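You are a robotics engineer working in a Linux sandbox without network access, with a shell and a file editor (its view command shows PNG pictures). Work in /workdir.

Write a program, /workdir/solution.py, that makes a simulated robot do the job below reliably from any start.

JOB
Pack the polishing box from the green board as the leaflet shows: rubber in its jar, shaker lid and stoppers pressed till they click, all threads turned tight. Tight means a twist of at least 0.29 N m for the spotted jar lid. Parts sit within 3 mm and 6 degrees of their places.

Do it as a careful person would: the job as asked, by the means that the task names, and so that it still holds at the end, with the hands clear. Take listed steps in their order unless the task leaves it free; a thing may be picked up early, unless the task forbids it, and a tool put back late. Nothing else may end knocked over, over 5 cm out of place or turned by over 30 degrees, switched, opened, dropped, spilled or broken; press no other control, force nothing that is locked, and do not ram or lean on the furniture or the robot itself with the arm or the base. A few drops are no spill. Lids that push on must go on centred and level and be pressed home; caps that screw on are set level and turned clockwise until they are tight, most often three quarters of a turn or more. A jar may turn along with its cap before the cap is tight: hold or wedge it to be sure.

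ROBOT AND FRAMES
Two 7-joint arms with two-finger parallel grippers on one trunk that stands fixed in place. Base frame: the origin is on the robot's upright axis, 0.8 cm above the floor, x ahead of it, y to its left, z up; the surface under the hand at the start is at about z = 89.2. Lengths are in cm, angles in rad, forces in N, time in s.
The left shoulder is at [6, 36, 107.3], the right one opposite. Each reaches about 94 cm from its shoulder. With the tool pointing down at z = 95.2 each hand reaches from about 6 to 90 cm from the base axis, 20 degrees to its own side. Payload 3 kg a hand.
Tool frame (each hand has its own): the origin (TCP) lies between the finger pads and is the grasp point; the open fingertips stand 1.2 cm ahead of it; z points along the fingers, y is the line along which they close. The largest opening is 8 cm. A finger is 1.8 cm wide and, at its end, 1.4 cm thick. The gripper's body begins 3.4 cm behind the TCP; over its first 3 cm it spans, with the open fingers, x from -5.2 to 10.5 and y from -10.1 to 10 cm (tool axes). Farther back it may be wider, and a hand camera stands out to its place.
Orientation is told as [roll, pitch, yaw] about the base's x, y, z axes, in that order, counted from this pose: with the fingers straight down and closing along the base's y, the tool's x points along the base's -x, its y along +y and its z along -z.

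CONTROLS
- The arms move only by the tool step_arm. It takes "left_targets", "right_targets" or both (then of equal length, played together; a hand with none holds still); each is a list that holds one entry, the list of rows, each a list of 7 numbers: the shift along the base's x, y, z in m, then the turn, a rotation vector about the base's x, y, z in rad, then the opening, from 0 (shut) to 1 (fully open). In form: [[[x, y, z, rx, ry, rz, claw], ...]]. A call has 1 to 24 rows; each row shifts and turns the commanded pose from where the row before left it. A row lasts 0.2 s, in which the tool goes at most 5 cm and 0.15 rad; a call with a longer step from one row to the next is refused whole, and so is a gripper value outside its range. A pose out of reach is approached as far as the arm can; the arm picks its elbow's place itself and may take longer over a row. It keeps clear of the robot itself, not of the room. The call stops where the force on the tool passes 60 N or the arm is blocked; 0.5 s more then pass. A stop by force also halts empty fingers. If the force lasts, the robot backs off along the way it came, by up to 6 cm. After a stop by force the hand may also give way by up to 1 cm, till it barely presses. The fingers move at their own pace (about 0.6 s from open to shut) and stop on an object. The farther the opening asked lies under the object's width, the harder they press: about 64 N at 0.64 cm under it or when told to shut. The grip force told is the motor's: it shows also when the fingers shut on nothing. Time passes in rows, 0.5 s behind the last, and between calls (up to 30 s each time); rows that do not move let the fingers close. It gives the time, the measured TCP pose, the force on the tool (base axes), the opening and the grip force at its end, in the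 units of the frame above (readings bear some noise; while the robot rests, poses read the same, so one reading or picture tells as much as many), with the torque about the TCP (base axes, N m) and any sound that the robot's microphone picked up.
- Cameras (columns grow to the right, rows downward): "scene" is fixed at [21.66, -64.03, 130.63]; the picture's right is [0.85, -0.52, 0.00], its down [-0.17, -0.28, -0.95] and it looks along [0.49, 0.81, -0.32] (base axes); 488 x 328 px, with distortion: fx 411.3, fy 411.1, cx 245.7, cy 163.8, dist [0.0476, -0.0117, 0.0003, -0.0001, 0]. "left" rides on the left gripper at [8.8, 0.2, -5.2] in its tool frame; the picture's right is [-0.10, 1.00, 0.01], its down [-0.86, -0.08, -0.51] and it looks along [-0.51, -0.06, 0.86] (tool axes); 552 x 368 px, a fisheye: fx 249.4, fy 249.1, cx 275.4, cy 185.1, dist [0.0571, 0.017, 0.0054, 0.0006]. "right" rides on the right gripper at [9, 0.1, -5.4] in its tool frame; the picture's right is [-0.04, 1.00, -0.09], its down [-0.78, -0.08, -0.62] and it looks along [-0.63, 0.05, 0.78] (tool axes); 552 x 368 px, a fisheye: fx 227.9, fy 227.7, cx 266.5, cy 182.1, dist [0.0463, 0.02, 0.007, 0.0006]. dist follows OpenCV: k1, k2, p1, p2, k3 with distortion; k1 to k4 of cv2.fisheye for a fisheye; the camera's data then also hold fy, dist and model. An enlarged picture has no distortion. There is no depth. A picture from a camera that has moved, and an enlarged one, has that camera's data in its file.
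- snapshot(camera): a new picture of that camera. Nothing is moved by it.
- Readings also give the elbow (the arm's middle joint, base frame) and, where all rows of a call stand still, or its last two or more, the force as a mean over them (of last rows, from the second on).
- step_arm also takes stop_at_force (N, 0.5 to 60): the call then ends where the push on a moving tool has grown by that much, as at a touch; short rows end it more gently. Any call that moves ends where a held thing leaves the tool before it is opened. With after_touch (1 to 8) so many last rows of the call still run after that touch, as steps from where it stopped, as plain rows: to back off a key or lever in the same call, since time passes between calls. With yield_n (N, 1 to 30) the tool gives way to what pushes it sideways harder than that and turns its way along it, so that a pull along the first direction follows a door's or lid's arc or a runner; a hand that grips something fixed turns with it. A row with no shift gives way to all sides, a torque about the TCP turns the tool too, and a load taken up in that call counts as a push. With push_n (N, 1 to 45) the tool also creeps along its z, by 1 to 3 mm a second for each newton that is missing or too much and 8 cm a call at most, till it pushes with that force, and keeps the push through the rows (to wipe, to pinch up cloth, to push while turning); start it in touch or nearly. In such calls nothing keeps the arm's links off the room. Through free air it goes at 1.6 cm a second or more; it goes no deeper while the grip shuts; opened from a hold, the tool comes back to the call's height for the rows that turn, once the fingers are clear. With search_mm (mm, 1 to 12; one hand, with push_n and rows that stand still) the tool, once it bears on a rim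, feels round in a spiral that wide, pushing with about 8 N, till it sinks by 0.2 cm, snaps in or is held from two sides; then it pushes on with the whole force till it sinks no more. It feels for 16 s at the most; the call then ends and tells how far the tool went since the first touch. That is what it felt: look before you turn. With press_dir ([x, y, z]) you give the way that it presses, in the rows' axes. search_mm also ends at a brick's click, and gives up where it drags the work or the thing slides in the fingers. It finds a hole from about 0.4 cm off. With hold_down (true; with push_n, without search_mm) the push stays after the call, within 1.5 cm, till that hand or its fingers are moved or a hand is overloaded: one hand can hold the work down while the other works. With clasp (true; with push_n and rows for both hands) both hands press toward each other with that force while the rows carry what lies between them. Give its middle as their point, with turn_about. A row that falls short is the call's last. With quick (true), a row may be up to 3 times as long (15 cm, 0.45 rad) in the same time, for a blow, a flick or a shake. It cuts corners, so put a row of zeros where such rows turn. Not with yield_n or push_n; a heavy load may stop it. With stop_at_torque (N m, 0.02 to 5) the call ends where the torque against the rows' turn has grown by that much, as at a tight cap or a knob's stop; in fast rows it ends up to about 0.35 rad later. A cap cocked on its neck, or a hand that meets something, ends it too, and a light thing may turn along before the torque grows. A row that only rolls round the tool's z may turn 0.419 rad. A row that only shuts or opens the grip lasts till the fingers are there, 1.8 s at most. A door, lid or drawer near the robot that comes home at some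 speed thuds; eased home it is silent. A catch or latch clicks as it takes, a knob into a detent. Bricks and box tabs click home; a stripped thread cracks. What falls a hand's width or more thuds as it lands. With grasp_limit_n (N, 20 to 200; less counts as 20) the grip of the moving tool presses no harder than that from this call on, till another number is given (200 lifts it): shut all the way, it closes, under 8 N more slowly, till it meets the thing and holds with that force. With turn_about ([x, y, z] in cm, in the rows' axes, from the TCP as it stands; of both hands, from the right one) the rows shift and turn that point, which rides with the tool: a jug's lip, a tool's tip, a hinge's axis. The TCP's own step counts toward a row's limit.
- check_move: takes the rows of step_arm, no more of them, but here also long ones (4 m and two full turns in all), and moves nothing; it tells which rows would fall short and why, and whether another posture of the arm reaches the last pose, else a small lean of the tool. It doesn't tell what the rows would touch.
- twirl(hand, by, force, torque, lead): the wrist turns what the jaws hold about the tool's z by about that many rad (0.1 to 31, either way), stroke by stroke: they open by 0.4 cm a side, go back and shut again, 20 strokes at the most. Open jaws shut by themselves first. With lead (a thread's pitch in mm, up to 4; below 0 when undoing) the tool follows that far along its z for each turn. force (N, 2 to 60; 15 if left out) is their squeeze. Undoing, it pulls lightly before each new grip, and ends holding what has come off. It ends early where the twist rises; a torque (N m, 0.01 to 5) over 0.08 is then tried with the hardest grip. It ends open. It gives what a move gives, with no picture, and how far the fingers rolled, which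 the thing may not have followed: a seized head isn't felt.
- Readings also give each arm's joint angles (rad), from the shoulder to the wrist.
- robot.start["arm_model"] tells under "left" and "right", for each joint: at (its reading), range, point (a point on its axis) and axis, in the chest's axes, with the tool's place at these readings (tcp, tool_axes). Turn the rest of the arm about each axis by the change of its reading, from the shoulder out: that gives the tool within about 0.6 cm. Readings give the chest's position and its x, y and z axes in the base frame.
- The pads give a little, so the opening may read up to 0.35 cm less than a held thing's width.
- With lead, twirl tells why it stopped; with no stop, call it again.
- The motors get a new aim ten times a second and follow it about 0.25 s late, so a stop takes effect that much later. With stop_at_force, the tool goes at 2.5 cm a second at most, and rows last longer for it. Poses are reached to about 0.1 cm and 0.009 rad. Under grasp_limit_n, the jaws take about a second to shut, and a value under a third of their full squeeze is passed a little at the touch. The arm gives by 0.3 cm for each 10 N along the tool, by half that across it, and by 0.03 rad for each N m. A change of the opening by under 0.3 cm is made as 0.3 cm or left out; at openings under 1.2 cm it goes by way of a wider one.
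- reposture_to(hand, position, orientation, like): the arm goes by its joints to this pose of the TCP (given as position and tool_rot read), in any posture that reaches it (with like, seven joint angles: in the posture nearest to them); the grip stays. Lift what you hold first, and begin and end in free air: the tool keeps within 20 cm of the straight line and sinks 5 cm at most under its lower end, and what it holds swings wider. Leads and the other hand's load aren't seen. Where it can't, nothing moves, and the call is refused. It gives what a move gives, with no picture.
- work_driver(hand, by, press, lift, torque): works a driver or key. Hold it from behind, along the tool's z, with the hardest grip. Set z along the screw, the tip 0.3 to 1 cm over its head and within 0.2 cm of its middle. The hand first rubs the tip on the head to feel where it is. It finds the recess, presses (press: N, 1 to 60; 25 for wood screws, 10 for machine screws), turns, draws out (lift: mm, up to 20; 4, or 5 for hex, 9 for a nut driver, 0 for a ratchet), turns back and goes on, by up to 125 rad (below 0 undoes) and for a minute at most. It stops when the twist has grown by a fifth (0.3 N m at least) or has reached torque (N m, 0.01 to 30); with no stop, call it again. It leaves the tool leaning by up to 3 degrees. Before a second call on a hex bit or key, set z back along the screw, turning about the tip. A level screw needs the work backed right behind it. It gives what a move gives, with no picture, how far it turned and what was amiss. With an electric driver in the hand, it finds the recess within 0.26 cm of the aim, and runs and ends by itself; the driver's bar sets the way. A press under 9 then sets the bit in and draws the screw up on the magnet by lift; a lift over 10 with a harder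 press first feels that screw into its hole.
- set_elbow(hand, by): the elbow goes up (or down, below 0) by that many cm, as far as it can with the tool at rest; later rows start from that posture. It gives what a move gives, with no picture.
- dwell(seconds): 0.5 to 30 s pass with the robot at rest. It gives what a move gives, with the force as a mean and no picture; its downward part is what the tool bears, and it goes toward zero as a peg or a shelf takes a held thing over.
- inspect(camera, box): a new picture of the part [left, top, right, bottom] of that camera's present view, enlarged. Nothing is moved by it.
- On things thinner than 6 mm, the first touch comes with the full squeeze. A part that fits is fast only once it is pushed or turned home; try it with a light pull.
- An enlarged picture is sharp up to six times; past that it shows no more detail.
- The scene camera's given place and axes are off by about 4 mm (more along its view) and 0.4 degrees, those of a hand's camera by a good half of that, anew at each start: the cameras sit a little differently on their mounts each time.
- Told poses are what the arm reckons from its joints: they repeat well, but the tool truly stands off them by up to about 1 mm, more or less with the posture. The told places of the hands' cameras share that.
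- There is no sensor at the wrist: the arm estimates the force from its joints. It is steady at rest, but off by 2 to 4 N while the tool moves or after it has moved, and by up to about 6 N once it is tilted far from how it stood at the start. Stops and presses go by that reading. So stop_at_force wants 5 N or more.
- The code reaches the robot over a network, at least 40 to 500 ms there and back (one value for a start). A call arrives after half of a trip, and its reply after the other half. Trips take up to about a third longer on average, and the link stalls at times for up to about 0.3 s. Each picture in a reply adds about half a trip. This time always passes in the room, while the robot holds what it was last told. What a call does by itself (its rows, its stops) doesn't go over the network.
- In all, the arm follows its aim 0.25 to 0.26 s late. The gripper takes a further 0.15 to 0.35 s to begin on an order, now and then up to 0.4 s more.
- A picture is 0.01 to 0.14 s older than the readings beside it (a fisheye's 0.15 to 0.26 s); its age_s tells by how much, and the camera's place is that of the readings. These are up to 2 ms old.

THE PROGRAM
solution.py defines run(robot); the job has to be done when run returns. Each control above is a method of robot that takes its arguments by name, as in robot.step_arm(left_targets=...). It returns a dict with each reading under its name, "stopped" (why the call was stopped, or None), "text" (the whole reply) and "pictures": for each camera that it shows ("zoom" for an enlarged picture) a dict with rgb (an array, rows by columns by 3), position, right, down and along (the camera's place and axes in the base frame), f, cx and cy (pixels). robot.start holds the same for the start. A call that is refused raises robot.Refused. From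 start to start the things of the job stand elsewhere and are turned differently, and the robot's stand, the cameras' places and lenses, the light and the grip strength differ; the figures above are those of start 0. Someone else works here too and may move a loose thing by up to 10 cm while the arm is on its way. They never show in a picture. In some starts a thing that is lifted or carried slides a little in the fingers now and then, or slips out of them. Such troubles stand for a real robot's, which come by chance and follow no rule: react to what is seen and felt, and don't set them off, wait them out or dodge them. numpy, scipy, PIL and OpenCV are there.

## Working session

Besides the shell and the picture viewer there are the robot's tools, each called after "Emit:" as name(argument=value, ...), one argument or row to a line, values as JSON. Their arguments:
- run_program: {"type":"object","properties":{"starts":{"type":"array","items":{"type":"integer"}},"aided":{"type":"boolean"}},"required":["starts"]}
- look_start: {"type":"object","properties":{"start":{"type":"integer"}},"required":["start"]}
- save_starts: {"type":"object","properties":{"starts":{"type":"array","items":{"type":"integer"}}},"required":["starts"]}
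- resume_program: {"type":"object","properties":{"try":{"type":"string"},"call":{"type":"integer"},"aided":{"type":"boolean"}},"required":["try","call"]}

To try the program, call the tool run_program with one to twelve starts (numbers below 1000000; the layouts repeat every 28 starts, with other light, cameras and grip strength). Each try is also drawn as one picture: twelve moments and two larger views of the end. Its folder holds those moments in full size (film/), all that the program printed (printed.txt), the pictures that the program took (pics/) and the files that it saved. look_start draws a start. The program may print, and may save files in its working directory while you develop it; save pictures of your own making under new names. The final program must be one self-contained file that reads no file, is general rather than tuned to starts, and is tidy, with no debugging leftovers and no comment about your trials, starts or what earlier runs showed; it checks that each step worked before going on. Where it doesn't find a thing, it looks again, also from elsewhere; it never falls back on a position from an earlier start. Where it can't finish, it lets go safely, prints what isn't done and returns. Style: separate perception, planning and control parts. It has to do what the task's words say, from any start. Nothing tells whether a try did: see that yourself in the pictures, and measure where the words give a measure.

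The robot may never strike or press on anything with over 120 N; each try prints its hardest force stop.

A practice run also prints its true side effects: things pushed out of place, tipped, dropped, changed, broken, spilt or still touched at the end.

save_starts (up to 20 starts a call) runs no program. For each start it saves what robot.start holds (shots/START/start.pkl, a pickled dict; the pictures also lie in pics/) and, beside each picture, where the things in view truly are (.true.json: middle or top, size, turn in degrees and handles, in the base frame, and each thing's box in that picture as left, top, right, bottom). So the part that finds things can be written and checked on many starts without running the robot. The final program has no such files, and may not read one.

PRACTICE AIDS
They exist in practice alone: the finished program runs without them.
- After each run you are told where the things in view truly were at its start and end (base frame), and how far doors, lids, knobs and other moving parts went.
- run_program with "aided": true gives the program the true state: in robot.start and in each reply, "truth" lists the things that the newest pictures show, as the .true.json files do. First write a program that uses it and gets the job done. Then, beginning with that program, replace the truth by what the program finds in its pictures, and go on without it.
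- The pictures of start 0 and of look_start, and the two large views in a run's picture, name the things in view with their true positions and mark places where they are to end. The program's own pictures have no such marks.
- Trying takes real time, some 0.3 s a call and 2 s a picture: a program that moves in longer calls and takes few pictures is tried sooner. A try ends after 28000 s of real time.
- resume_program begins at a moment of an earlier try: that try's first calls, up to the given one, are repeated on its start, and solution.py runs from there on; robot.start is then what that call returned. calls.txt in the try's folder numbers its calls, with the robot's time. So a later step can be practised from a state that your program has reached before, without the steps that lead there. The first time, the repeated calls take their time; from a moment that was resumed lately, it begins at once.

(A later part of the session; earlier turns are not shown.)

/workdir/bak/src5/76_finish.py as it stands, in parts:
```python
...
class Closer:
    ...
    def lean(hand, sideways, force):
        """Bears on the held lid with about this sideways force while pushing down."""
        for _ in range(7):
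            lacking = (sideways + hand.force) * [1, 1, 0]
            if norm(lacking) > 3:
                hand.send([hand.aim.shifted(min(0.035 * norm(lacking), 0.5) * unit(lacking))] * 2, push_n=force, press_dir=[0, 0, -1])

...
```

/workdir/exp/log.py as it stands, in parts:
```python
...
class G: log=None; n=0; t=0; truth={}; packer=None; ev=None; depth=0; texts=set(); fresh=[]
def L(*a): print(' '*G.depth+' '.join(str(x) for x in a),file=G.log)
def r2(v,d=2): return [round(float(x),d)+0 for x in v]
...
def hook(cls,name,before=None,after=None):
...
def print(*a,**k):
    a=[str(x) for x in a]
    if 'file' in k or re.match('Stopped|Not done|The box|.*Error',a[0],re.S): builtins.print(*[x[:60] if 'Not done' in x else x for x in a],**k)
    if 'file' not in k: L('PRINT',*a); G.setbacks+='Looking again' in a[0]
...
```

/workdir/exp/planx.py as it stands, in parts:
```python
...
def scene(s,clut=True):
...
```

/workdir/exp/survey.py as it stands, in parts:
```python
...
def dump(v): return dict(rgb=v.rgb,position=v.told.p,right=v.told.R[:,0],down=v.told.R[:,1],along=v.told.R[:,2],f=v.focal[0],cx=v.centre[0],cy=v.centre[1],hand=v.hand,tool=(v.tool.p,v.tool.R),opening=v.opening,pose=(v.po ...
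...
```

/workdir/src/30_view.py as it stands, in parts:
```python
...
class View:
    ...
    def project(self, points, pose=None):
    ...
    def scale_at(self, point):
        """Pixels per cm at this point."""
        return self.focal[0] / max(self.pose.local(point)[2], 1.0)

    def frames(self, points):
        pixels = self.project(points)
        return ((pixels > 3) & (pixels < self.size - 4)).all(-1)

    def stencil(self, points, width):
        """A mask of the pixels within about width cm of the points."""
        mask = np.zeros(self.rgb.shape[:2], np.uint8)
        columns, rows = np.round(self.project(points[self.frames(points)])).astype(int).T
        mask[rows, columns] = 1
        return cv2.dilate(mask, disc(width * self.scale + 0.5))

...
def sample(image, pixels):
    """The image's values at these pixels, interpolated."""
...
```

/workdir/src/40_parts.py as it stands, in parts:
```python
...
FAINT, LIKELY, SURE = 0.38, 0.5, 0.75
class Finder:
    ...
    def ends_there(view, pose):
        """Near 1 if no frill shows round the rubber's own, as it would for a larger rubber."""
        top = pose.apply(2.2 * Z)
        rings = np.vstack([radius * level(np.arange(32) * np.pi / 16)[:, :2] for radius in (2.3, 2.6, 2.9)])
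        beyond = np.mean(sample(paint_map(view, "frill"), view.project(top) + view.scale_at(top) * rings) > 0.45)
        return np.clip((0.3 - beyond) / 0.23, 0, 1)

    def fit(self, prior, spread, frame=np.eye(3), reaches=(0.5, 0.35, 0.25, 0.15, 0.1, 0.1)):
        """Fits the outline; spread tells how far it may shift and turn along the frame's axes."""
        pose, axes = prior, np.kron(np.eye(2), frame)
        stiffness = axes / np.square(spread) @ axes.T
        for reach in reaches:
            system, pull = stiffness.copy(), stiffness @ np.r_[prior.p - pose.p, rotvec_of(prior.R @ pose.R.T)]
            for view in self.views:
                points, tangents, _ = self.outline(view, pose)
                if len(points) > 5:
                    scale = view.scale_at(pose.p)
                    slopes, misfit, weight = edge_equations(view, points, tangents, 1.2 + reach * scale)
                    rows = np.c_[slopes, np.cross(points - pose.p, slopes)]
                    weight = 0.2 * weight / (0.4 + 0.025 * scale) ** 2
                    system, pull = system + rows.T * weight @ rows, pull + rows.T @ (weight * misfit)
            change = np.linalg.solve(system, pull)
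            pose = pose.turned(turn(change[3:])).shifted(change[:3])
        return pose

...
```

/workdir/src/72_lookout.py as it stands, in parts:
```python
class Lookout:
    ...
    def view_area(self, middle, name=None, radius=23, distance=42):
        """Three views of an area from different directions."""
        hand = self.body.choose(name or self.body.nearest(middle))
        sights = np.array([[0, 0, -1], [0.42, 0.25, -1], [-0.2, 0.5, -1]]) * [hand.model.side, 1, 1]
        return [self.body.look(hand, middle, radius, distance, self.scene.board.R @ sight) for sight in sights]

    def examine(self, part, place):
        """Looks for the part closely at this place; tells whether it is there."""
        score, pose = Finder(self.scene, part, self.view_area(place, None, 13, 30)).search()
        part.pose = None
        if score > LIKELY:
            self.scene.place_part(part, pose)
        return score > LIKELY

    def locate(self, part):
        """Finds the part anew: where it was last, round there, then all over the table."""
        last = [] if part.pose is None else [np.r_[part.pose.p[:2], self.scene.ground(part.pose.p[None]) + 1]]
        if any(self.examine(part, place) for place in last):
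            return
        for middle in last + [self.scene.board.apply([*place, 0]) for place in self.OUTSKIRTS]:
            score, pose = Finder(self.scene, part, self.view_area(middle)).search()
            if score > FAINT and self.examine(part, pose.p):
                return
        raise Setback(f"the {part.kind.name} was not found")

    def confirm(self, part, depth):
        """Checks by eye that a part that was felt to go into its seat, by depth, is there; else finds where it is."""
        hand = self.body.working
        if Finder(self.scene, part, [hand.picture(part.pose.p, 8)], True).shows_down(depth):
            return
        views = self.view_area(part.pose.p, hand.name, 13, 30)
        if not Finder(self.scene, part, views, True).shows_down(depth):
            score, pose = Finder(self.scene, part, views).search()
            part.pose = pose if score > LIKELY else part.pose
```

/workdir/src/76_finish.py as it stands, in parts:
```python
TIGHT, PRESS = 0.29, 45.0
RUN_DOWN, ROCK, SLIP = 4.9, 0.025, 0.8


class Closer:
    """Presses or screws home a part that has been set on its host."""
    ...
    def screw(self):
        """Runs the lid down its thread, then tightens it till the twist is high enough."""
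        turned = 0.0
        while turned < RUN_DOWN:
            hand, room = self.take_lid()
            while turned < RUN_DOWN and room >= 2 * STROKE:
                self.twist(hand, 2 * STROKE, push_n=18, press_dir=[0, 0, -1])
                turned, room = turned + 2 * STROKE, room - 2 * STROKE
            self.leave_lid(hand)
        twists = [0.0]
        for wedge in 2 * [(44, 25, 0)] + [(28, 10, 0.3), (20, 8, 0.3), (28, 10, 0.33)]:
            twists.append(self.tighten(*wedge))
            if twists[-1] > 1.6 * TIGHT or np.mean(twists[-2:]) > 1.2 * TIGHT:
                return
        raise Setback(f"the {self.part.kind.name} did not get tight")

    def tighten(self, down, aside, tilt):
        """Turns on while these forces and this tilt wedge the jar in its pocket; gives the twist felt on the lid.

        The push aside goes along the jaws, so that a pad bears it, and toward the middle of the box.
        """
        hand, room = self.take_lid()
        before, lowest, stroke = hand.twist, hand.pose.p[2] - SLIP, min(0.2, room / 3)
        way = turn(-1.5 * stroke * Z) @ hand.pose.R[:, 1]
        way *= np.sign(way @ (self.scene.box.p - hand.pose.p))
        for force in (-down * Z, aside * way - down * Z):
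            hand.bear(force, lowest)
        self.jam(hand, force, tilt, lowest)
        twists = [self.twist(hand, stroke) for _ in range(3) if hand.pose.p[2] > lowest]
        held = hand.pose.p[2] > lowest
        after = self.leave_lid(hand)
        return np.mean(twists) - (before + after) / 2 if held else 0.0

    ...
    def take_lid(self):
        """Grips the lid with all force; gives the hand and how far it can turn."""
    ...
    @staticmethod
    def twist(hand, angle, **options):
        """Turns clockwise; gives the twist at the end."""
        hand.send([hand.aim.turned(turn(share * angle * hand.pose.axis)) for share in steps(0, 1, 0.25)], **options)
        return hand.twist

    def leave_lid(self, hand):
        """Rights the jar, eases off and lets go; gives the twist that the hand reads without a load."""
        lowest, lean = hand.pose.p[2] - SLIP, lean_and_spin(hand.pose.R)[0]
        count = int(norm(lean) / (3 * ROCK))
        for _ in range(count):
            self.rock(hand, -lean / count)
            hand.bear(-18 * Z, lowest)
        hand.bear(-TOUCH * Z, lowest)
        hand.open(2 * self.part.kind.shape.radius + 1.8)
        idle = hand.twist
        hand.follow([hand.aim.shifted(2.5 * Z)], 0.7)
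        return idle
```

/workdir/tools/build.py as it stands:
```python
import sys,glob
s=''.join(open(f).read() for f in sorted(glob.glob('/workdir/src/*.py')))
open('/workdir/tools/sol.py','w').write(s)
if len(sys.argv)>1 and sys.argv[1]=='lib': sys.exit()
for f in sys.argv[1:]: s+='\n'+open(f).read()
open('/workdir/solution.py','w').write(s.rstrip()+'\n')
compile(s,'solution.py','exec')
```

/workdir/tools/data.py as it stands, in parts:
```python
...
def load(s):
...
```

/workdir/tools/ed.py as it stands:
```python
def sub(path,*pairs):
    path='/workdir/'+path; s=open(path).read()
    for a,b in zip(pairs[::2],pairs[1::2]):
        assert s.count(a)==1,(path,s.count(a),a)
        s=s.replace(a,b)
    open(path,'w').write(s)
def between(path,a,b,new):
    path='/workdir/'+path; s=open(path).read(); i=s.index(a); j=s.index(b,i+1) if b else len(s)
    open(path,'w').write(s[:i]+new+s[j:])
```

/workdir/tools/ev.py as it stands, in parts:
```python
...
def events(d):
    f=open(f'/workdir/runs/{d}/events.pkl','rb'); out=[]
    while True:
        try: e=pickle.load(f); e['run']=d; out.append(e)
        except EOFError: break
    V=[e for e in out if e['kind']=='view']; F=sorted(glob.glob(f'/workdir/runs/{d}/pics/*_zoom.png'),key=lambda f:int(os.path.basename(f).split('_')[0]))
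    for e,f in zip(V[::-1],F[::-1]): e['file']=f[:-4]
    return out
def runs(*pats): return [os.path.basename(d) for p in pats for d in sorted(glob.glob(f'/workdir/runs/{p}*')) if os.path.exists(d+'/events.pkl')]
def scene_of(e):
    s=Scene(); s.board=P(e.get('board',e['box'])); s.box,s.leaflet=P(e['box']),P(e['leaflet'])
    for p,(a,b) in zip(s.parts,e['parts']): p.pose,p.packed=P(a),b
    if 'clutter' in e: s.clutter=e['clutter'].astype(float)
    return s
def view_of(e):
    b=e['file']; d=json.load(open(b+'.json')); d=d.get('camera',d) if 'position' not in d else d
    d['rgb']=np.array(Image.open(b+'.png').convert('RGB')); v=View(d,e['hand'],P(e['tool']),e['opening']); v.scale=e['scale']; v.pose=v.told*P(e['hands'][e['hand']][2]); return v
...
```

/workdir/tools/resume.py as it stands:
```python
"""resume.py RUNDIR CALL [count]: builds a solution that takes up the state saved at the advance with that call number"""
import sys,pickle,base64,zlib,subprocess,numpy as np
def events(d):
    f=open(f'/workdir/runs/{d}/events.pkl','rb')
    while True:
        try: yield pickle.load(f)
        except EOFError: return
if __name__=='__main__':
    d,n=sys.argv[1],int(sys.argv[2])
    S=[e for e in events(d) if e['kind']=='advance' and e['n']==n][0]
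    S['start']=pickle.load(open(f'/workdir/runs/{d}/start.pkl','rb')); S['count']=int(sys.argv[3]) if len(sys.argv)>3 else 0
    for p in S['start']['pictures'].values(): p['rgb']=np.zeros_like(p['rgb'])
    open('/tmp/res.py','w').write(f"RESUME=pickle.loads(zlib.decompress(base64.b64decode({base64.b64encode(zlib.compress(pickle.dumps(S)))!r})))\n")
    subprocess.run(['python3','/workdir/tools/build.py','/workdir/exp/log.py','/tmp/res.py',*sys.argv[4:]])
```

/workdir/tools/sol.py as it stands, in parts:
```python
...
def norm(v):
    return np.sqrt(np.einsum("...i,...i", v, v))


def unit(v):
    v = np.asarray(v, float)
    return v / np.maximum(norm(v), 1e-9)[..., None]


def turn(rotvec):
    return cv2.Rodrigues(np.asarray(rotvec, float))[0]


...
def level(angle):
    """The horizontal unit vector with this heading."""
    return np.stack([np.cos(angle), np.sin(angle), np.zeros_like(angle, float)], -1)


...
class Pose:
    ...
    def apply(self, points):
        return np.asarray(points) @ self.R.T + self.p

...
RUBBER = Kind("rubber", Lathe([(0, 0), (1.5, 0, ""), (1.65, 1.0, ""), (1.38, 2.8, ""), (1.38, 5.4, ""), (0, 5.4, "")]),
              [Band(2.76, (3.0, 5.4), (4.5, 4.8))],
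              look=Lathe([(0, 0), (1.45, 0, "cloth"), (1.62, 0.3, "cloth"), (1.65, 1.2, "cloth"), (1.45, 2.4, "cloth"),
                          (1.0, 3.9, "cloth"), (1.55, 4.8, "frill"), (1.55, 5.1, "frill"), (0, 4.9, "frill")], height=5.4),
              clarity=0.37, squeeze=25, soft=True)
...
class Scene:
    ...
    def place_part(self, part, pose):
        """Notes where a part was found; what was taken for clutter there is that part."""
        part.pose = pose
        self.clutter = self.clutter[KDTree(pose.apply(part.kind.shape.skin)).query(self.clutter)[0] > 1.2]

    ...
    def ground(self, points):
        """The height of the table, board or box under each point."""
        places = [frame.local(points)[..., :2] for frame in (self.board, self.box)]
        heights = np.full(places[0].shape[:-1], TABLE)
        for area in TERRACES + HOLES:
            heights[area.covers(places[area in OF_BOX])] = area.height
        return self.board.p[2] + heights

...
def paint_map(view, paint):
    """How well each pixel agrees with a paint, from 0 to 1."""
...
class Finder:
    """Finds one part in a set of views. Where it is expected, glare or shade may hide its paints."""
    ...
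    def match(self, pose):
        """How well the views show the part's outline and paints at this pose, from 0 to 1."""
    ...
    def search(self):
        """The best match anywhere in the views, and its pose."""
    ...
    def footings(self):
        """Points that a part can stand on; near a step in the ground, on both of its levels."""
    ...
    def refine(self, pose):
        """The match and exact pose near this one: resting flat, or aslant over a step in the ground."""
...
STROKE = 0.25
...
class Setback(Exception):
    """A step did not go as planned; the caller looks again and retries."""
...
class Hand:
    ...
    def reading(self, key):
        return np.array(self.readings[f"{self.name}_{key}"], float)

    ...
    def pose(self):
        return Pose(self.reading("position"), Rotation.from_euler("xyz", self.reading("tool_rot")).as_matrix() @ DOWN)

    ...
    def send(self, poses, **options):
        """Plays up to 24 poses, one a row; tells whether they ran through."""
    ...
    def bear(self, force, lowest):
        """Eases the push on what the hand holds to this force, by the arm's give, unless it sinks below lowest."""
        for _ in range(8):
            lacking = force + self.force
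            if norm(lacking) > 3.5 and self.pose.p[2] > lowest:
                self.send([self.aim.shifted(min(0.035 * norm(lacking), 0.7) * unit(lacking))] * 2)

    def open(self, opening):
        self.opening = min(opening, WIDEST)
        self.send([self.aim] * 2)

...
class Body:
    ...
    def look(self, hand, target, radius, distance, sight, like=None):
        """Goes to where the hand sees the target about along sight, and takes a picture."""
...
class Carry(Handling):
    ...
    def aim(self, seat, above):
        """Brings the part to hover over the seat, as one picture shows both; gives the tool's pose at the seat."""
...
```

View /workdir/pics/a.png

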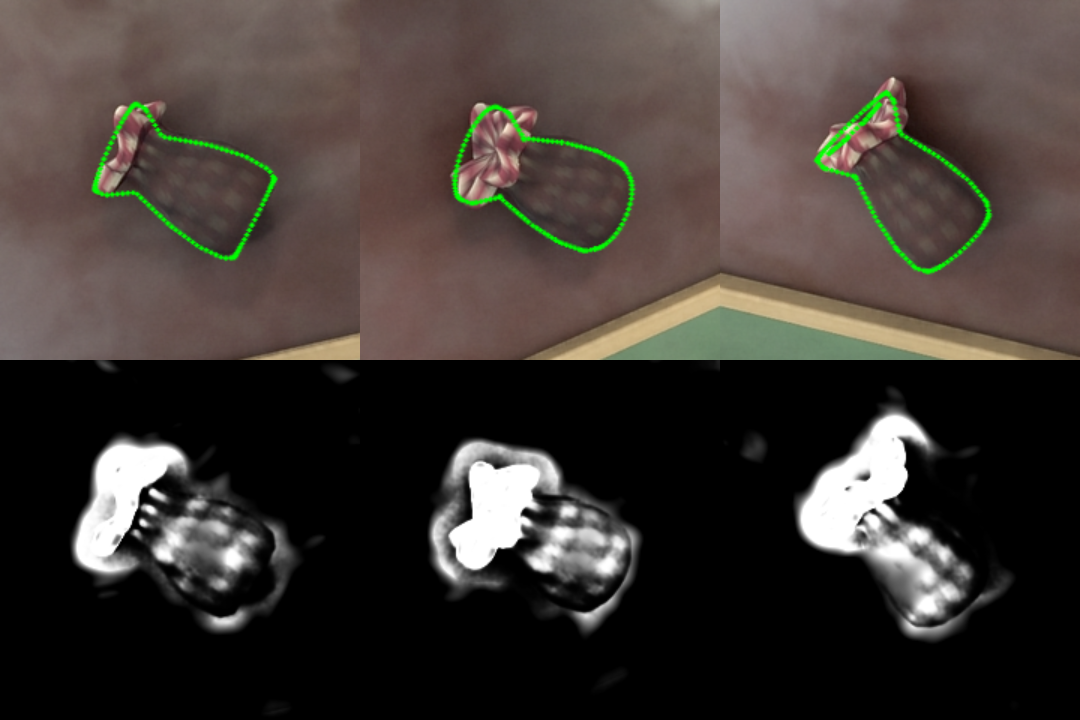

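```bash
cd /workdir && cat src/30_view.py | sed -n 1,135p; cat > exp/rub2.py <<'EOF'
from ev import *
from multiprocessing import Pool
def beyond(view,pose,radii,thr,own):
    top=pose.apply(2.2*Z); rings=np.vstack([r*level(np.arange(32)*np.pi/16)[:,:2] for r in radii]); px=view.project(top)+view.scale_at(top)*rings
    v=sample(paint_map(view,'frill'),px)>thr
    if own: v&=sample(view.stencil(pose.apply(RUBBER.look.skin),.4),px)==0
    return v.mean()
VAR=[((2.3,2.6,2.9),.45,0),((2.3,2.6,2.9),.45,1),((2.3,2.6,2.9),.8,1),((2.6,2.9,3.2),.45,1),((2.6,2.9,3.2),.8,1)]
def one(d):
    EE=events(d); A=[e for e in EE if e['kind']=='advance']
    if not A: return []
    sc=scene_of(A[0]); part=sc.parts[10]; out=[]
    E=[e for e in EE if e['kind']=='view' and e['n']<=A[0]['n']]
    V=[view_of(e) for e in E[5:8]+E[12:15]]
    Finder.ends_there=staticmethod(lambda v,p:1.0)
    def rec(tag,V,p):
        f=Finder(sc,part,V); out.append((d,tag,f.match(p),[[beyond(v,p,*x) for v in V] for x in VAR]))
    rec('true',[v for v in V if v.frames(part.pose.p)],part.pose)
    t=EE[-1]['truth'].get('checked polishing rubber')
    if t:
        c=np.array(t['centre']); W=[v for v in V if v.frames(c)]
        if len(W)>1:
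            f=Finder(sc,part,W); sp=f.footings(); sp=sp[norm((sp-c)[:,:2])<6]
            if len(sp):
                f.footings=lambda:sp; f.seat_guesses=lambda:iter([]); s,p=f.search()
                if p: rec('decoy',[v for v in W if v.frames(p.p)],p)
    if d=='029_start88':
        E=[e for e in EE if e['kind']=='view' and 109<e['n']<135]
        for k in (0,3): V=[view_of(e) for e in E[k:k+3]]; rec('true',V,Finder(sc,part,V).refine(scene_of(E[0]).parts[10].pose)[1])
    return out
R=sum(Pool(2).map(one,runs('025','027','028','029')),[])
pickle.dump(R,open('/tmp/rub2.pkl','wb'))
for tag in ('true','decoy'):
    S=[r for r in R if r[1]==tag]; print(tag,len(S),'raw',np.sort([r[2] for r in S]))
    for k,x in enumerate(VAR): b=np.sort([np.mean(r[3][k]) for r in S]); print(x,b[-8:] if tag=='true' else b[:10])
EOF
./py exp/rub2.py
```

```text
# ======================================================================================
# Perception
# ======================================================================================

CHANNELS = np.array([[0.4, 0.4, 0.2], [1.2, -1.2, 0], [0, 1.2, -1.2]], np.float32)


class View:
    """A picture with its camera, and the pose and opening of the hand that carries it."""

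    def __init__(self, picture, hand=None, tool=None, opening=0.0, distance=42.0):
        self.rgb = np.ascontiguousarray(picture["rgb"])
        self.told = Pose(picture["position"], np.c_[picture["right"], picture["down"], picture["along"]])
        self.pose = self.told
        self.focal = np.array([picture["f"], picture.get("fy", picture["f"])])
        self.centre = np.array([picture["cx"], picture["cy"]])
        self.size = np.array(self.rgb.shape[1::-1])
        self.model, self.dist = picture.get("model"), picture.get("dist")
        self.hand, self.tool, self.opening, self.scale = hand, tool, opening, picture["f"] / distance
        self.smooth = cv2.GaussianBlur(self.rgb.astype(np.float32), (0, 0), 0.7) @ CHANNELS.T
        self.maps = {}

    def project(self, points, pose=None):
        q = (pose or self.pose).local(points)
        if self.model == "fisheye":
            r = np.maximum(norm(q[..., :2]), 1e-9)
            angle = np.minimum(np.arctan2(r, q[..., 2]), 1.5)
            scale = angle * np.polyval([*self.dist[::-1], 1], angle ** 2) / r
        else:
            scale = 1 / np.maximum(q[..., 2], 0.1)
            if self.model:
                r2 = np.minimum((norm(q[..., :2]) * scale) ** 2, 2)
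                scale = scale * (1 + self.dist[0] * r2 + self.dist[1] * r2 ** 2)
        return q[..., :2] * scale[..., None] * self.focal + self.centre

    def cast(self, pixels, heights):
        """The points at these heights that the pixels of an enlarged picture show."""
        rays = np.c_[(pixels - self.centre) / self.focal, np.ones(len(pixels))] @ self.pose.R.T
        return self.pose.p + rays * ((heights - self.pose.p[2]) / rays[:, 2])[:, None]

    def scale_at(self, point):
        """Pixels per cm at this point."""
        return self.focal[0] / max(self.pose.local(point)[2], 1.0)

    def frames(self, points):
        pixels = self.project(points)
        return ((pixels > 3) & (pixels < self.size - 4)).all(-1)

    def stencil(self, points, width):
        """A mask of the pixels within about width cm of the points."""
        mask = np.zeros(self.rgb.shape[:2], np.uint8)
        columns, rows = np.round(self.project(points[self.frames(points)])).astype(int).T
        mask[rows, columns] = 1
        return cv2.dilate(mask, disc(width * self.scale + 0.5))

    def shows(self, points):
        """Which points lie inside the picture and are not behind the camera's own hand."""
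        seen = self.frames(points)
        if self.tool is not None:
            low, high = np.array(finger_boxes(self.opening) + [PALM]).transpose(1, 0, 2)
            seen &= ~crosses_box(self.tool.local(points)[..., None, :], self.tool.local(self.pose.p),
                                 low - 0.12, high + 0.12).any(-1)
        return seen

    def snap(self, points, tangents, reach):
        """Looks across each edge point for the nearest clear edge within reach pixels.

        Gives the pixels found, the edges' normals in the picture and weights from 0 to 1.
        """
        pixels = self.project(points)
        along = unit(self.project(points + 0.01 * tangents) - pixels)
        across = along[:, ::-1] * [1, -1]
        offsets = np.arange(-np.ceil(reach) - 2, np.ceil(reach) + 2.1, 0.5)
        spots = (pixels[:, None, None] + offsets[:, None, None] * across[:, None, None]
                 + np.arange(-3, 3.1, 1.5)[:, None] * along[:, None, None])
        profile = sample(self.smooth, spots).mean(2)
        contrast = norm(profile[:, 4:] - profile[:, :-4]) / (profile[..., 0].mean(1)[:, None] + 12)
        left, middle, right, offsets = contrast[:, :-2], contrast[:, 1:-1], contrast[:, 2:], offsets[3:-3]
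        clear = middle ** 2 / (middle ** 2 + 0.07 ** 2) * ((middle >= left) & (middle > right))
        best = (clear * middle ** 0.2 * np.exp(-(offsets / reach) ** 2)).argmax(1)
        left, middle, right, clear = (a[np.arange(len(best)), best] for a in (left, middle, right, clear))
        fine = np.clip(0.25 * (left - right) / np.minimum(left - 2 * middle + right, -1e-6), -0.25, 0.25)
        return pixels + (offsets[best] + fine)[:, None] * across, across, clear


def sample(image, pixels):
    """The image's values at these pixels, interpolated."""
    count = pixels.size // 2
    padded = np.zeros((count // 256 + 1, 256, 2), np.float32)
    padded.reshape(-1, 2)[:count] = pixels.reshape(-1, 2)
    values = cv2.remap(image, padded, None, cv2.INTER_LINEAR, borderMode=cv2.BORDER_REPLICATE)
    return values.reshape(-1, *image.shape[2:])[:count].reshape(*pixels.shape[:-1], *image.shape[2:])


def edge_map(view, slack):
    """For eight directions, how clear an edge runs within slack pixels of each pixel."""
    slack = int(np.clip(round(slack), 1, 16))
    if ("edges", slack) not in view.maps:
        image = cv2.GaussianBlur(view.smooth, (0, 0), 0.5 + 0.1 * slack)
        light = cv2.blur(image[..., 0], (9, 9)) + 12
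        dx, dy = (cv2.Sobel(image, -1, *order, scale=0.25 + 0.012 * slack) for order in ((1, 0), (0, 1)))
        xx, yy, xy = (np.sum(a * b, -1) / light ** 2 for a, b in ((dx, dx), (dy, dy), (dx, dy)))
        layers = []
        for angle in np.arange(8) * np.pi / 4:
            aligned = np.maximum((xx - yy) * np.float32(np.cos(angle)) + 2 * xy * np.float32(np.sin(angle)), 0)
            layer = aligned ** 3 / ((xx + yy) ** 2 + 1e-12) / (xx + yy + 0.07 ** 2)
            layers.append(cv2.GaussianBlur(cv2.dilate((255 * layer).astype(np.uint8), disc(slack - 1)), (0, 0), 0.5 * slack))
        view.maps["edges", slack] = np.stack(layers)
    return view.maps["edges", slack]


def edge_votes(view, points, tangents, shifts, slack):
    """How well the edges show in the view for each shift of them, allowing slack cm."""
    layers = edge_map(view, slack * view.scale_at(points.mean(0)))
    along = view.project(points + 0.01 * tangents) - view.project(points)
    layer = np.round(heading_of(along) * 8 / np.pi + 4).astype(int) % 8
    pixels = np.round(view.project(points + shifts[:, None])).astype(int)
    inside = ((pixels >= 0) & (pixels < view.size)).all(-1)
    pixels = pixels * inside[..., None]
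    return np.where(inside, layers[layer, pixels[..., 1], pixels[..., 0]], 70).mean(1) / 255


def edge_equations(view, points, tangents, reach):
    """For each edge point: how the picture's edge moves with the point, the misfit in pixels,
    and a weight that fades for faint and for distant edges."""
    found, across, clear = view.snap(points, tangents, reach)
    pixels = view.project(points)
    slopes = np.stack([np.sum((view.project(points + 0.01 * e) - pixels) * across, -1) / 0.01 for e in np.eye(3)], -1)
    misfit = np.sum((found - pixels) * across, -1)
    return slopes, misfit, clear / (1 + (2 * misfit / reach) ** 2) ** 2

true 32 raw [0.89 0.93 0.94 0.94 0.95 0.95 0.98 0.99 0.99 0.99 1.   1.   1.02 1.04 1.06 1.07 1.07 1.07 1.08 1.09 1.09 1.13 1.14 1.16 1.18 1.19 1.21 1.23 1.24 1.24 1.24 1.34]
((2.3, 2.6, 2.9), 0.45, 0) [0.14 0.16 0.17 0.17 0.18 0.18 0.19 0.27]
((2.3, 2.6, 2.9), 0.45, 1) [0.1  0.1  0.11 0.12 0.12 0.12 0.14 0.15]
((2.3, 2.6, 2.9), 0.8, 1) [0.05 0.05 0.05 0.06 0.07 0.07 0.07 0.08]
((2.6, 2.9, 3.2), 0.45, 1) [0.04 0.04 0.05 0.08 0.09 0.1  0.1  0.1 ]
((2.6, 2.9, 3.2), 0.8, 1) [0.02 0.03 0.03 0.03 0.04 0.05 0.05 0.07]
decoy 30 raw [0.59 0.66 0.66 0.67 0.71 0.74 0.74 0.74 0.75 0.77 0.78 0.8  0.82 0.83 0.83 0.84 0.85 0.86 0.87 0.88 0.89 0.89 0.9  0.91 0.93 0.94 0.95 0.96 0.99 0.99]
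((2.3, 2.6, 2.9), 0.45, 0) [0.3  0.32 0.32 0.36 0.36 0.36 0.37 0.38 0.41 0.43]
((2.3, 2.6, 2.9), 0.45, 1) [0.22 0.23 0.28 0.28 0.28 0.28 0.28 0.31 0.32 0.34]
((2.3, 2.6, 2.9), 0.8, 1) [0.14 0.14 0.15 0.21 0.22 0.23 0.24 0.24 0.26 0.27]
((2.6, 2.9, 3.2), 0.45, 1) [0.14 0.17 0.23 0.23 0.26 0.26 0.27 0.27 0.27 0.29]
((2.6, 2.9, 3.2), 0.8, 1) [0.11 0.11 0.11 0.15 0.19 0.2  0.22 0.22 0.23 0.24]
```

```bash
cd /workdir && ./py - <<'EOF'
import pickle,numpy as np
np.set_printoptions(precision=2,suppress=True,linewidth=200)
R=pickle.load(open('/tmp/rub2.pkl','rb'))
for k,lo,hi in ((0,.07,.3),(1,.1,.3),(1,.12,.28),(2,.05,.2),(2,.07,.2),(2,.06,.25),(3,.07,.25),(4,.04,.18)):
    S={t:np.sort([r[2]*np.mean(np.clip((hi-np.array(r[3][k]))/(hi-lo),0,1)) for r in R if r[1]==t]) for t in ('true','decoy')}
    print(k,lo,hi,S['true'][:6],S['decoy'][-5:])
EOF
```

```text
0 0.07 0.3 [0.49 0.55 0.56 0.56 0.62 0.71] [0.   0.   0.02 0.03 0.05]
1 0.1 0.3 [0.59 0.79 0.79 0.82 0.83 0.85] [0.15 0.21 0.21 0.29 0.31]
1 0.12 0.28 [0.57 0.81 0.83 0.83 0.86 0.88] [0.16 0.21 0.21 0.26 0.3 ]
2 0.05 0.2 [0.69 0.76 0.82 0.86 0.9  0.91] [0.21 0.21 0.23 0.31 0.31]
2 0.07 0.2 [0.75 0.78 0.88 0.91 0.93 0.93] [0.21 0.21 0.27 0.36 0.36]
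2 0.06 0.25 [0.77 0.81 0.88 0.91 0.91 0.93] [0.21 0.21 0.38 0.4  0.45]
3 0.07 0.25 [0.63 0.73 0.81 0.84 0.86 0.9 ] [0.11 0.21 0.21 0.32 0.46]
4 0.04 0.18 [0.73 0.78 0.89 0.91 0.91 0.93] [0.21 0.21 0.32 0.35 0.4 ]
```

```bash
cd /workdir && cat > /tmp/e3.py <<'EOF'
from ed import *
between('src/40_parts.py','''        beyond = np.mean(sample(''','''    def fit(self''','''        pixels = view.project(top) + view.scale_at(top) * rings
        outside = sample(view.stencil(pose.apply(RUBBER.look.skin), 0.4), pixels) == 0
        beyond = np.mean(outside & (sample(paint_map(view, "frill"), pixels) > 0.8))
        return np.clip((0.2 - beyond) / 0.15, 0, 1)

''')
between('src/72_lookout.py','''    def examine(self''','''    def confirm(self''','''    def examine(self, part, place):
        """Looks for the part closely at this place; gives the best match and its pose."""
        return Finder(self.scene, part, self.view_area(place, None, 13, 30)).search()

    def sightings(self, part):
        """Close looks for the part: where it was last, round there, then all over the table."""
        last = [] if part.pose is None else [np.r_[part.pose.p[:2], self.scene.ground(part.pose.p[None]) + 1]]
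        yield from (self.examine(part, place) for place in last)
        for middle in last + [self.scene.board.apply([*place, 0]) for place in self.OUTSKIRTS]:
            score, pose = Finder(self.scene, part, self.view_area(middle)).search()
            if score > FAINT:
                yield self.examine(part, pose.p)

    def locate(self, part):
        """Finds the part anew: at the first likely sighting, or else at the best one."""
        best = FAINT, None
        for sighting in self.sightings(part):
            best = max(best, sighting, key=lambda pair: pair[0])
            if best[0] > LIKELY:
                break
        if best[1] is None:
            raise Setback(f"the {part.kind.name} was not found")
        self.scene.place_part(part, best[1])

''')
sub('src/76_finish.py',
'''        for wedge in 2 * [(44, 25, 0)] + [(28, 10, 0.3), (20, 8, 0.3), (28, 10, 0.33)]:''','''        for wedge in WEDGES:''',
'''RUN_DOWN, ROCK, SLIP = 4.9, 0.025, 0.8
''','''RUN_DOWN, ROCK, SLIP = 4.9, 0.025, 0.8
WEDGES = [(40, 10, 0), (28, 7, 0.3), (20, 5, 0.3), (28, 7, 0.33)]
''',
'''self.twist(hand, 2 * STROKE, push_n=18''','''self.twist(hand, 2 * STROKE, 5, push_n=18''',
'''        twists = [self.twist(hand, stroke) for _ in range(3) if hand.pose.p[2] > lowest]
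        held = hand.pose.p[2] > lowest
''','''        twists = []
        while len(twists) < 3 and hand.pose.p[2] > lowest:
            if self.twist(hand, stroke, 16, stop_at_torque=2 * TIGHT):
                twists.append(hand.twist)
            else:
                twists = [hand.twist] * 3
        held = hand.pose.p[2] > lowest
''')
between('src/76_finish.py','''    def twist(hand''','''    def leave_lid''','''    def twist(hand, angle, rows, **options):
        """Turns clockwise in so many rows; tells whether they ran through."""
        return hand.send([hand.aim.turned(turn(part * hand.pose.axis)) for part in np.linspace(0, angle, rows)], **options)

''')
EOF
./py /tmp/e3.py; cat tools/ed.py; grep -n "advance.*spotted" runs/029_start{85,92,84}/log.txt | cut -c1-100; grep -n "@staticmethod" -A1 src/76_finish.py
cat > /tmp/w.py <<'EOF'
def _screw(self):
    turned = 0.0
    while turned < RUN_DOWN:
        hand, room = self.take_lid()
        while turned < RUN_DOWN and room >= 2 * STROKE:
            self.twist(hand, 2 * STROKE, 5, push_n=18, press_dir=[0, 0, -1])
            turned, room = turned + 2 * STROKE, room - 2 * STROKE
        self.leave_lid(hand)
    for w in [(40,10,0),(28,7,.3),(28,0,.3),(15,0,.3),(20,5,.3)]:
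        self.tighten(*w); L('BOX',G.truth['fitted polishing box']['centre'],G.truth['jar']['centre'])
Closer.screw=_screw
EOF
```

```text
def sub(path,*pairs):
    path='/workdir/'+path; s=open(path).read()
    for a,b in zip(pairs[::2],pairs[1::2]):
        assert s.count(a)==1,(path,s.count(a),a)
        s=s.replace(a,b)
    open(path,'w').write(s)
def between(path,a,b,new):
    path='/workdir/'+path; s=open(path).read(); i=s.index(a); j=s.index(b,i+1) if b else len(s)
    open(path,'w').write(s[:i]+new+s[j:])
runs/029_start85/log.txt:127:> advance =========== ['spotted jar lid'] call 103 t 226 cpu 41
runs/029_start85/log.txt:158:> advance =========== ['spotted jar lid'] call 123 t 265 cpu 43
runs/029_start85/log.txt:230:> advance =========== ['spotted jar lid'] call 190 t 378 cpu 48
runs/029_start85/log.txt:301:> advance =========== ['spotted jar lid'] call 256 t 493 cpu 52
runs/029_start85/log.txt:375:> advance =========== ['spotted jar lid'] call 325 t 615 cpu 55
runs/029_start85/log.txt:451:> advance =========== ['spotted jar lid'] call 396 t 742 cpu 59
runs/029_start85/log.txt:528:> advance =========== ['spotted jar lid'] call 468 t 869 cpu 63
runs/029_start85/log.txt:605:> advance =========== ['spotted jar lid'] call 540 t 992 cpu 67
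runs/029_start92/log.txt:126:> advance =========== ['spotted jar lid'] call 101 t 200 cpu 31
runs/029_start92/log.txt:155:> advance =========== ['spotted jar lid'] call 119 t 235 cpu 34
runs/029_start84/log.txt:132:> advance =========== ['spotted jar lid'] call 108 t 217 cpu 40
runs/029_start84/log.txt:166:> advance =========== ['spotted jar lid'] call 131 t 254 cpu 42
92:    @staticmethod
93-    def rock(hand, rotvec):
--
109:    @staticmethod
110-    def twist(hand, angle, rows, **options):
```

```bash
cd /workdir && ./py tools/resume.py 029_start85 123 1 /tmp/w.py; cat > tools/tw.sh <<'EOF'
#!/bin/bash
grep -h "stop_at_torque\|< tighten\|BOX\|PRINT\|Error\|heard" /workdir/runs/$1*/log.txt | sed 's/{.stop_at_torque[^}]*}//; s/stopped in row \([0-9]*\).*/STOP\1/; s/ [a-z ]*[0-9]*@.*//; s/SW.*//; s/^ *//' | cut -c1-150
EOF
chmod +x tools/tw.sh
```

```text
(no output)
```

Emit:
resume_program(
  try="029_start85",
  call=123,
  aided=true,
)

```text
start 85: the program ran to its end; ended at 559 s after 171 calls; force stops 0; side effects: none; picture: runs/030_start85/film.png
truly, at the start (base frame, cm): stone polish bottle middle [54.2, -23.7, 95.1], turned -66.0 degrees; stone spirit bottle middle [62.1, -23.9, 95.1], turned -31.0 degrees; stone oil bottle middle [59.6, -19.3, 95.1], turned -46.0 degrees; small rubber jar middle [76.5, 12.2, 93.6], turned -164.0 degrees; small polishing rubber middle [72.3, 33.1, 91.8], turned -25.0 degrees; pumice shaker middle [66.9, 16.4, 92.4], turned 35.0 degrees; short polish brush middle [65.6, 26.1, 96.5], turned -139.0 degrees; shellac stick middle [51.5, -14.6, 90.9], turned 103.0 degrees; small cork block middle [43.3, -3.8, 90.3], turned 95.0 degrees; cork stopper middle [42.0, -21.6, 91.3], turned 85.0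 degrees; cork stopper middle [44.1, -29.6, 90.1], turned 106.0 degrees; cork stopper middle [57.4, -35.1, 90.1], turned 170.0 degrees; spotted jar lid middle [80.9, 24.8, 90.5], turned -180.0 degrees; shaker lid middle [87.7, 16.9, 89.6], turned 23.0 degrees; fitted polishing box middle [63.4, -0.8, 92.7], turned -114.0 degrees; baize work board middle [63.6, -0.8, 90.9], turned -114.0 degrees
truly, at the end (base frame, cm): stone polish bottle middle [54.3, -23.7, 95.1], turned -67.0 degrees; stone spirit bottle middle [62.2, -23.9, 95.1], turned -31.0 degrees; stone oil bottle middle [59.7, -19.3, 95.1], turned -46.0 degrees; small rubber jar middle [63.3, 7.3, 95.8], turned 41.0 degrees; small polishing rubber middle [63.2, 7.3, 95.6], turned -149.0 degrees; pumice shaker middle [67.1, 16.4, 92.4], turned 35.0 degrees; short polish brush middle [65.8, 26.1, 96.5], turned -139.0 degrees; shellac stick middle [51.7, -14.6, 90.9], turned 67.0 degrees; small cork block middle [43.3, -3.8, 90.3], turned 95.0 degrees; cork stopper middle [42.1, -21.6, 91.3], turned 85.0 degrees; cork stopper middle [44.1, -29.6, 90.1], turned 106.0 degrees; cork stopper middle [57.4, -35.1, 90.1], turned 170.0 degrees; spotted jar lid middle [63.3, 7.3, 98.9], turned -116.0 degrees; shaker lid middle [87.8, 16.9, 89.6], turned 22.0 degrees
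Stopped: enough.
Not done: shaker, shaker lid, shellac stick, cork block, pol
```

```bash
cd /workdir && tools/tw.sh 030
```

```text
156 331s l16 [63.03, 7.29, 100.17] [-0.01, 0.0, 1.06] F [-8.0, 4.0, 41.0] Mz 0.12 w 5.46
157 336s l16 [63.04, 7.34, 100.16] [-0.01, 0.0, 0.86] F [-9.0, 4.0, 41.0] Mz 0.07 w 5.46
158 341s l16 [63.09, 7.37, 100.13] [-0.02, -0.01, 0.66] F [-8.0, 5.0, 40.0] Mz 0.24 w 5.47  
< tighten 0.1 [40.0, 10.0, 0.0] rel 214.0
BOX [63.5, -0.8, 92.7] [62.9, 7.4, 95.8]
187 384s l16 [64.18, 6.57, 100.36] [0.25, -0.04, 1.06] F [-6.0, 4.0, 29.0] Mz 0.37 w 5.46  
188 389s l16 [64.2, 6.6, 100.33] [0.25, 0.01, 0.87] F [-3.0, 4.0, 26.0] Mz 0.44 w 5.46  
189 394s l16 [64.18, 6.59, 100.4] [0.24, 0.04, 0.76] F [0.0, 3.0, 4.0] Mz 0.28 w 5.46  STOP11
< tighten 0.15 [28.0, 7.0, 0.0] rel 203.0
BOX [63.7, -0.8, 92.7] [63.1, 7.3, 95.8]
220 439s l16 [62.98, 7.36, 100.12] [0.0, 0.0, 1.06] F [-1.0, 0.0, 25.0] Mz 0.26 w 5.42  
221 443s l16 [62.97, 7.34, 100.11] [0.0, 0.0, 0.85] F [-1.0, -1.0, 26.0] Mz 0.18 w 5.42  
222 447s l16 [63.0, 7.38, 100.1] [0.01, 0.0, 0.66] F [-1.0, 2.0, 24.0] Mz 0.16 w 5.42
< tighten 0.15 [28.0, 0.0, 0.0] rel 203.0
BOX [63.7, -0.8, 92.7] [63.2, 7.3, 95.8]
246 482s l16 [63.01, 7.37, 100.2] [0.0, 0.0, 1.04] F [0.0, -1.0, 15.0] Mz 0.0 w 5.42  
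247 486s l16 [63.0, 7.39, 100.21] [0.0, 0.0, 0.85] F [-1.0, 0.0, 14.0] Mz 0.04 w 5.42  
248 490s l16 [63.02, 7.36, 100.2] [0.0, 0.0, 0.65] F [-2.0, 1.0, 14.0] Mz 0.14 w 5.42  
< tighten -0.02 [15.0, 0.0, 0.0] rel 204.0
BOX [63.7, -0.8, 92.7] [63.1, 7.3, 95.8]
276 528s l16 [64.28, 6.83, 100.37] [0.25, -0.08, 1.2] F [-2.0, 5.0, 3.0] Mz 0.18 w 5.47  STOP6
< tighten 0.04 [20.0, 5.0, 0.0] rel 203.0
BOX [63.7, -0.8, 92.7] [63.3, 7.3, 95.8]
PRINT Stopped: enough.
PRINT Not done: shaker, shaker lid, shellac stick, cork bloc
```

```bash
cd /workdir && cat > /tmp/e4.py <<'EOF'
from ed import *
between('src/76_finish.py','''    def tighten(self''','''    @staticmethod
    def rock''','''    def tighten(self, down, aside, tilt):
        """Turns on, notch by notch, while these forces and this tilt wedge the jar in its pocket; gives the twist felt.

        The push aside and the tilt go along the jaws, so that a pad bears them, and toward the middle of the box.
        """
        hand, room = self.take_lid()
        before, lowest, twists = hand.twist, hand.pose.p[2] - SLIP, []
        way = turn(-4 * NOTCH * Z) @ hand.pose.R[:, 1]
        way *= np.sign(way @ (self.scene.box.p - hand.pose.p))
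        for force in (-down * Z, aside * way - down * Z):
            hand.bear(force, lowest)
        self.jam(hand, force, tilt * np.cross(Z, way), lowest)
        while len(twists) < min(room / NOTCH, 12) and hand.pose.p[2] > lowest:
            twists.append(self.twist(hand, NOTCH, 2))
            if np.mean(twists[-3:]) - before > 1.9 * TIGHT or twists[-1] - before > 3 * TIGHT:
                break
        held = hand.pose.p[2] > lowest
        after = self.leave_lid(hand)
        return np.mean(twists[-3:]) - (before + after) / 2 if held else 0.0

    def jam(self, hand, force, tilt, lowest):
        """Tilts the jar till it binds in its pocket, by this rotation vector at most."""
        axis, moments = unit(tilt), []
        while len(moments) < norm(tilt) / ROCK and hand.pose.p[2] > lowest:
            self.rock(hand, ROCK * axis)
            hand.bear(force, lowest)
            moments.append(-hand.reading("moment") @ axis)
            if len(moments) > 4 and moments[-1] > np.median(moments) + 0.55:
                return

''')
between('src/76_finish.py','''    def twist(hand''','''    def leave_lid''','''    def twist(hand, angle, rows, **options):
        """Turns clockwise in so many rows; gives the twist at the end."""
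        hand.send([hand.aim.turned(turn(row / rows * angle * hand.pose.axis)) for row in range(1, rows + 1)], **options)
        return hand.twist

''')
EOF
./py /tmp/e4.py; cat >> /tmp/w.py <<'EOF'
_t=Closer.twist
def _tw(h,a,r,**o):
    v=_t(h,a,r,**o)
    if r==2: G.tw.append(round(v,2))
    return v
Closer.twist=staticmethod(_tw); G.tw=[]
_ti=Closer.tighten
def _tig(s,*w):
    G.tw=[]; r=_ti(s,*w); L('BOX',[float(x) for x in G.tw]); return r
Closer.tighten=_tig
hook(Closer,'jam',None,lambda r,c,h,*a:f"BOX {lean(h.pose)} {r2(h.reading('moment'))} {r2(h.force,0)} {r2(h.pose.p)}")
EOF
./py tools/resume.py 029_start85 123 1 /tmp/w.py
```

```text
(no output)
```

Emit:
resume_program(
  try="029_start85",
  call=123,
  aided=true,
)

```text
start 85: the program ran to its end; ended at 319 s after 26 calls; force stops 0; side effects: pb lid is still touched; picture: runs/031_start85/film.png
truly, at the start (base frame, cm): stone polish bottle middle [54.2, -23.7, 95.1], turned -66.0 degrees; stone spirit bottle middle [62.1, -23.9, 95.1], turned -31.0 degrees; stone oil bottle middle [59.6, -19.3, 95.1], turned -46.0 degrees; small rubber jar middle [76.5, 12.2, 93.6], turned -164.0 degrees; small polishing rubber middle [72.3, 33.1, 91.8], turned -25.0 degrees; pumice shaker middle [66.9, 16.4, 92.4], turned 35.0 degrees; short polish brush middle [65.6, 26.1, 96.5], turned -139.0 degrees; shellac stick middle [51.5, -14.6, 90.9], turned 103.0 degrees; small cork block middle [43.3, -3.8, 90.3], turned 95.0 degrees; cork stopper middle [42.0, -21.6, 91.3], turned 85.0 degrees; cork stopper middle [44.1, -29.6, 90.1], turned 106.0 degrees; cork stopper middle [57.4, -35.1, 90.1], turned 170.0 degrees; spotted jar lid middle [80.9, 24.8, 90.5], turned -180.0 degrees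; shaker lid middle [87.7, 16.9, 89.6], turned 23.0 degrees; fitted polishing box middle [63.4, -0.8, 92.7], turned -114.0 degrees; baize work board middle [63.6, -0.8, 90.9], turned -114.0 degrees
truly, at the end (base frame, cm): stone polish bottle middle [54.2, -23.7, 95.1], turned -66.0 degrees; stone spirit bottle middle [62.1, -23.9, 95.1], turned -31.0 degrees; stone oil bottle middle [59.6, -19.3, 95.1], turned -46.0 degrees; small rubber jar middle [62.9, 7.3, 95.8], turned 145.0 degrees; small polishing rubber middle [63.0, 7.3, 95.6], turned -49.0 degrees; pumice shaker middle [66.9, 16.4, 92.4], turned 35.0 degrees; short polish brush middle [65.6, 26.1, 96.5], turned -139.0 degrees; shellac stick middle [51.5, -14.6, 90.9], turned 68.0 degrees; small cork block middle [43.3, -3.8, 90.3], turned 95.0 degrees; cork stopper middle [42.0, -21.6, 91.3], turned 85.0 degrees; cork stopper middle [44.1, -29.6, 90.1], turned 106.0 degrees; cork stopper middle [57.4, -35.1, 90.1], turned 170.0 degrees; spotted jar lid middle [62.9, 7.3, 98.9], turned 9.0 degrees; shaker lid middle [87.7, 16.9, 89.6], turned 23.0 degrees; fitted polishing box middle [63.5, -0.8, 92.7], turned -114.0 degrees; baize work board middle [63.6, -0.9, 90.9], turned -114.0 degrees
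      ~^^^^^^^^
  File "solution.py", line 2410, in tighten
    way = turn(-4 * NOTCH * Z) @ hand.pose.R[:, 1]
                    ^^^^^
NameError: name 'NOTCH' is not defined. Did you mean: 'TOUCH'?
```

```bash
cd /workdir && tools/tw.sh 031; ./py tools/resume.py 029_start84 131 1 /tmp/w.py
```

```text
self.tighten(*w); L('BOX',G.truth['fitted polishing box']['centre'],G.truth['jar']['centre'])
G.tw=[]; r=_ti(s,*w); L('BOX',[float(x) for x in G.tw]); return r
NameError: name 'NOTCH' is not defined. Did you mean: 'TOUCH'?
PRINT       ~^^^^^^^^
NameError: name 'NOTCH' is not defined. Did you mean: 'TOUCH'?
```

Emit:
resume_program(
  try="029_start84",
  call=131,
  aided=true,
)

```text
start 84: the program ran to its end; ended at 305 s after 24 calls; force stops 0; side effects: pb lid is still touched; picture: runs/032_start84/film.png
truly, at the start (base frame, cm): stone polish bottle middle [74.8, -4.9, 95.3], turned 53.0 degrees; stone spirit bottle middle [70.1, -23.2, 91.2], turned 162.0 degrees; stone oil bottle middle [67.9, -2.6, 95.3], turned -139.0 degrees; small rubber jar middle [68.9, 51.0, 92.6], turned -79.0 degrees; small polishing rubber middle [77.0, 48.2, 92.0], turned -172.0 degrees; pumice shaker middle [69.9, 34.2, 92.6], turned -74.0 degrees; short polish brush middle [65.4, 44.1, 96.6], turned 174.0 degrees; shellac stick middle [58.8, -3.2, 91.1], turned 131.0 degrees; small cork block middle [50.9, -15.3, 90.5], turned 20.0 degrees; cork stopper middle [57.9, -8.5, 91.5], turned -40.0 degrees; cork stopper middle [51.1, 2.3, 90.3], turned 140.0 degrees; cork stopper middle [48.5, -5.9, 90.2], turned 1.0 degrees; spotted jar lid middle [74.4, 40.7, 91.1], turned 110.0 degrees; shaker lid middle [90.7, 38.5, 89.8], turned 155.0 degrees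; fitted polishing box middle [68.5, 14.6, 92.9], turned -104.0 degrees
truly, at the end (base frame, cm): stone polish bottle middle [74.8, -4.9, 95.3], turned 53.0 degrees; stone spirit bottle middle [70.1, -23.2, 91.2], turned 162.0 degrees; stone oil bottle middle [67.9, -2.7, 95.3], turned -139.0 degrees; small rubber jar middle [66.5, 22.5, 96.0], turned -155.0 degrees; small polishing rubber middle [66.3, 22.6, 95.8], turned 133.0 degrees; pumice shaker middle [69.9, 34.2, 92.6], turned -74.0 degrees; short polish brush middle [65.4, 44.1, 96.6], turned 174.0 degrees; shellac stick middle [58.8, -3.2, 91.1], turned 93.0 degrees; small cork block middle [50.9, -15.3, 90.5], turned 20.0 degrees; cork stopper middle [58.0, -8.5, 91.5], turned -40.0 degrees; cork stopper middle [51.1, 2.3, 90.3], turned 140.0 degrees; cork stopper middle [48.5, -5.9, 90.2], turned 1.0 degrees; spotted jar lid middle [66.5, 22.5, 99.1], turned 165.0 degrees; shaker lid middle [90.7, 38.5, 89.8], turned 155.0 degrees; fitted polishing box middle [68.5, 14.6, 92.9], turned -104.0 degrees; baize work board middle [68.7, 14.6, 91.1], turned -104.0 degrees
      ~^^^^^^^^
  File "solution.py", line 2410, in tighten
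    way = turn(-4 * NOTCH * Z) @ hand.pose.R[:, 1]
                    ^^^^^
NameError: name 'NOTCH' is not defined. Did you mean: 'TOUCH'?
```

```bash
cd /workdir && tools/tw.sh 032
```

```text
self.tighten(*w); L('BOX',G.truth['fitted polishing box']['centre'],G.truth['jar']['centre'])
G.tw=[]; r=_ti(s,*w); L('BOX',[float(x) for x in G.tw]); return r
NameError: name 'NOTCH' is not defined. Did you mean: 'TOUCH'?
PRINT       ~^^^^^^^^
NameError: name 'NOTCH' is not defined. Did you mean: 'TOUCH'?
```

```bash
cd /workdir && sed -i 's/^RUN_DOWN, ROCK, SLIP = 4.9, 0.025, 0.8/RUN_DOWN, NOTCH, ROCK, SLIP = 4.9, 0.06, 0.025, 0.8/' src/76_finish.py && cat >> tools/build.py <<'EOF'

import symtable,builtins
_s=open('/workdir/tools/sol.py').read(); _t=symtable.symtable(_s,'s','exec'); _def={x.get_name() for x in _t.get_symbols() if x.is_assigned() or x.is_imported()}; _used=set()
def _walk(t):
    _used.update(x.get_name() for x in t.get_symbols() if x.is_referenced() and (x.is_global() or t is _t))
    for c in t.get_children(): _walk(c)
_walk(_t)
if _used-_def-set(dir(builtins)): print('UNDEFINED',_used-_def-set(dir(builtins)))
if _def-_used-{'run'}: print('unused',_def-_used-{'run'})
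EOF
./py tools/resume.py 029_start85 123 1 /tmp/w.py
```

```text
(no output)
```

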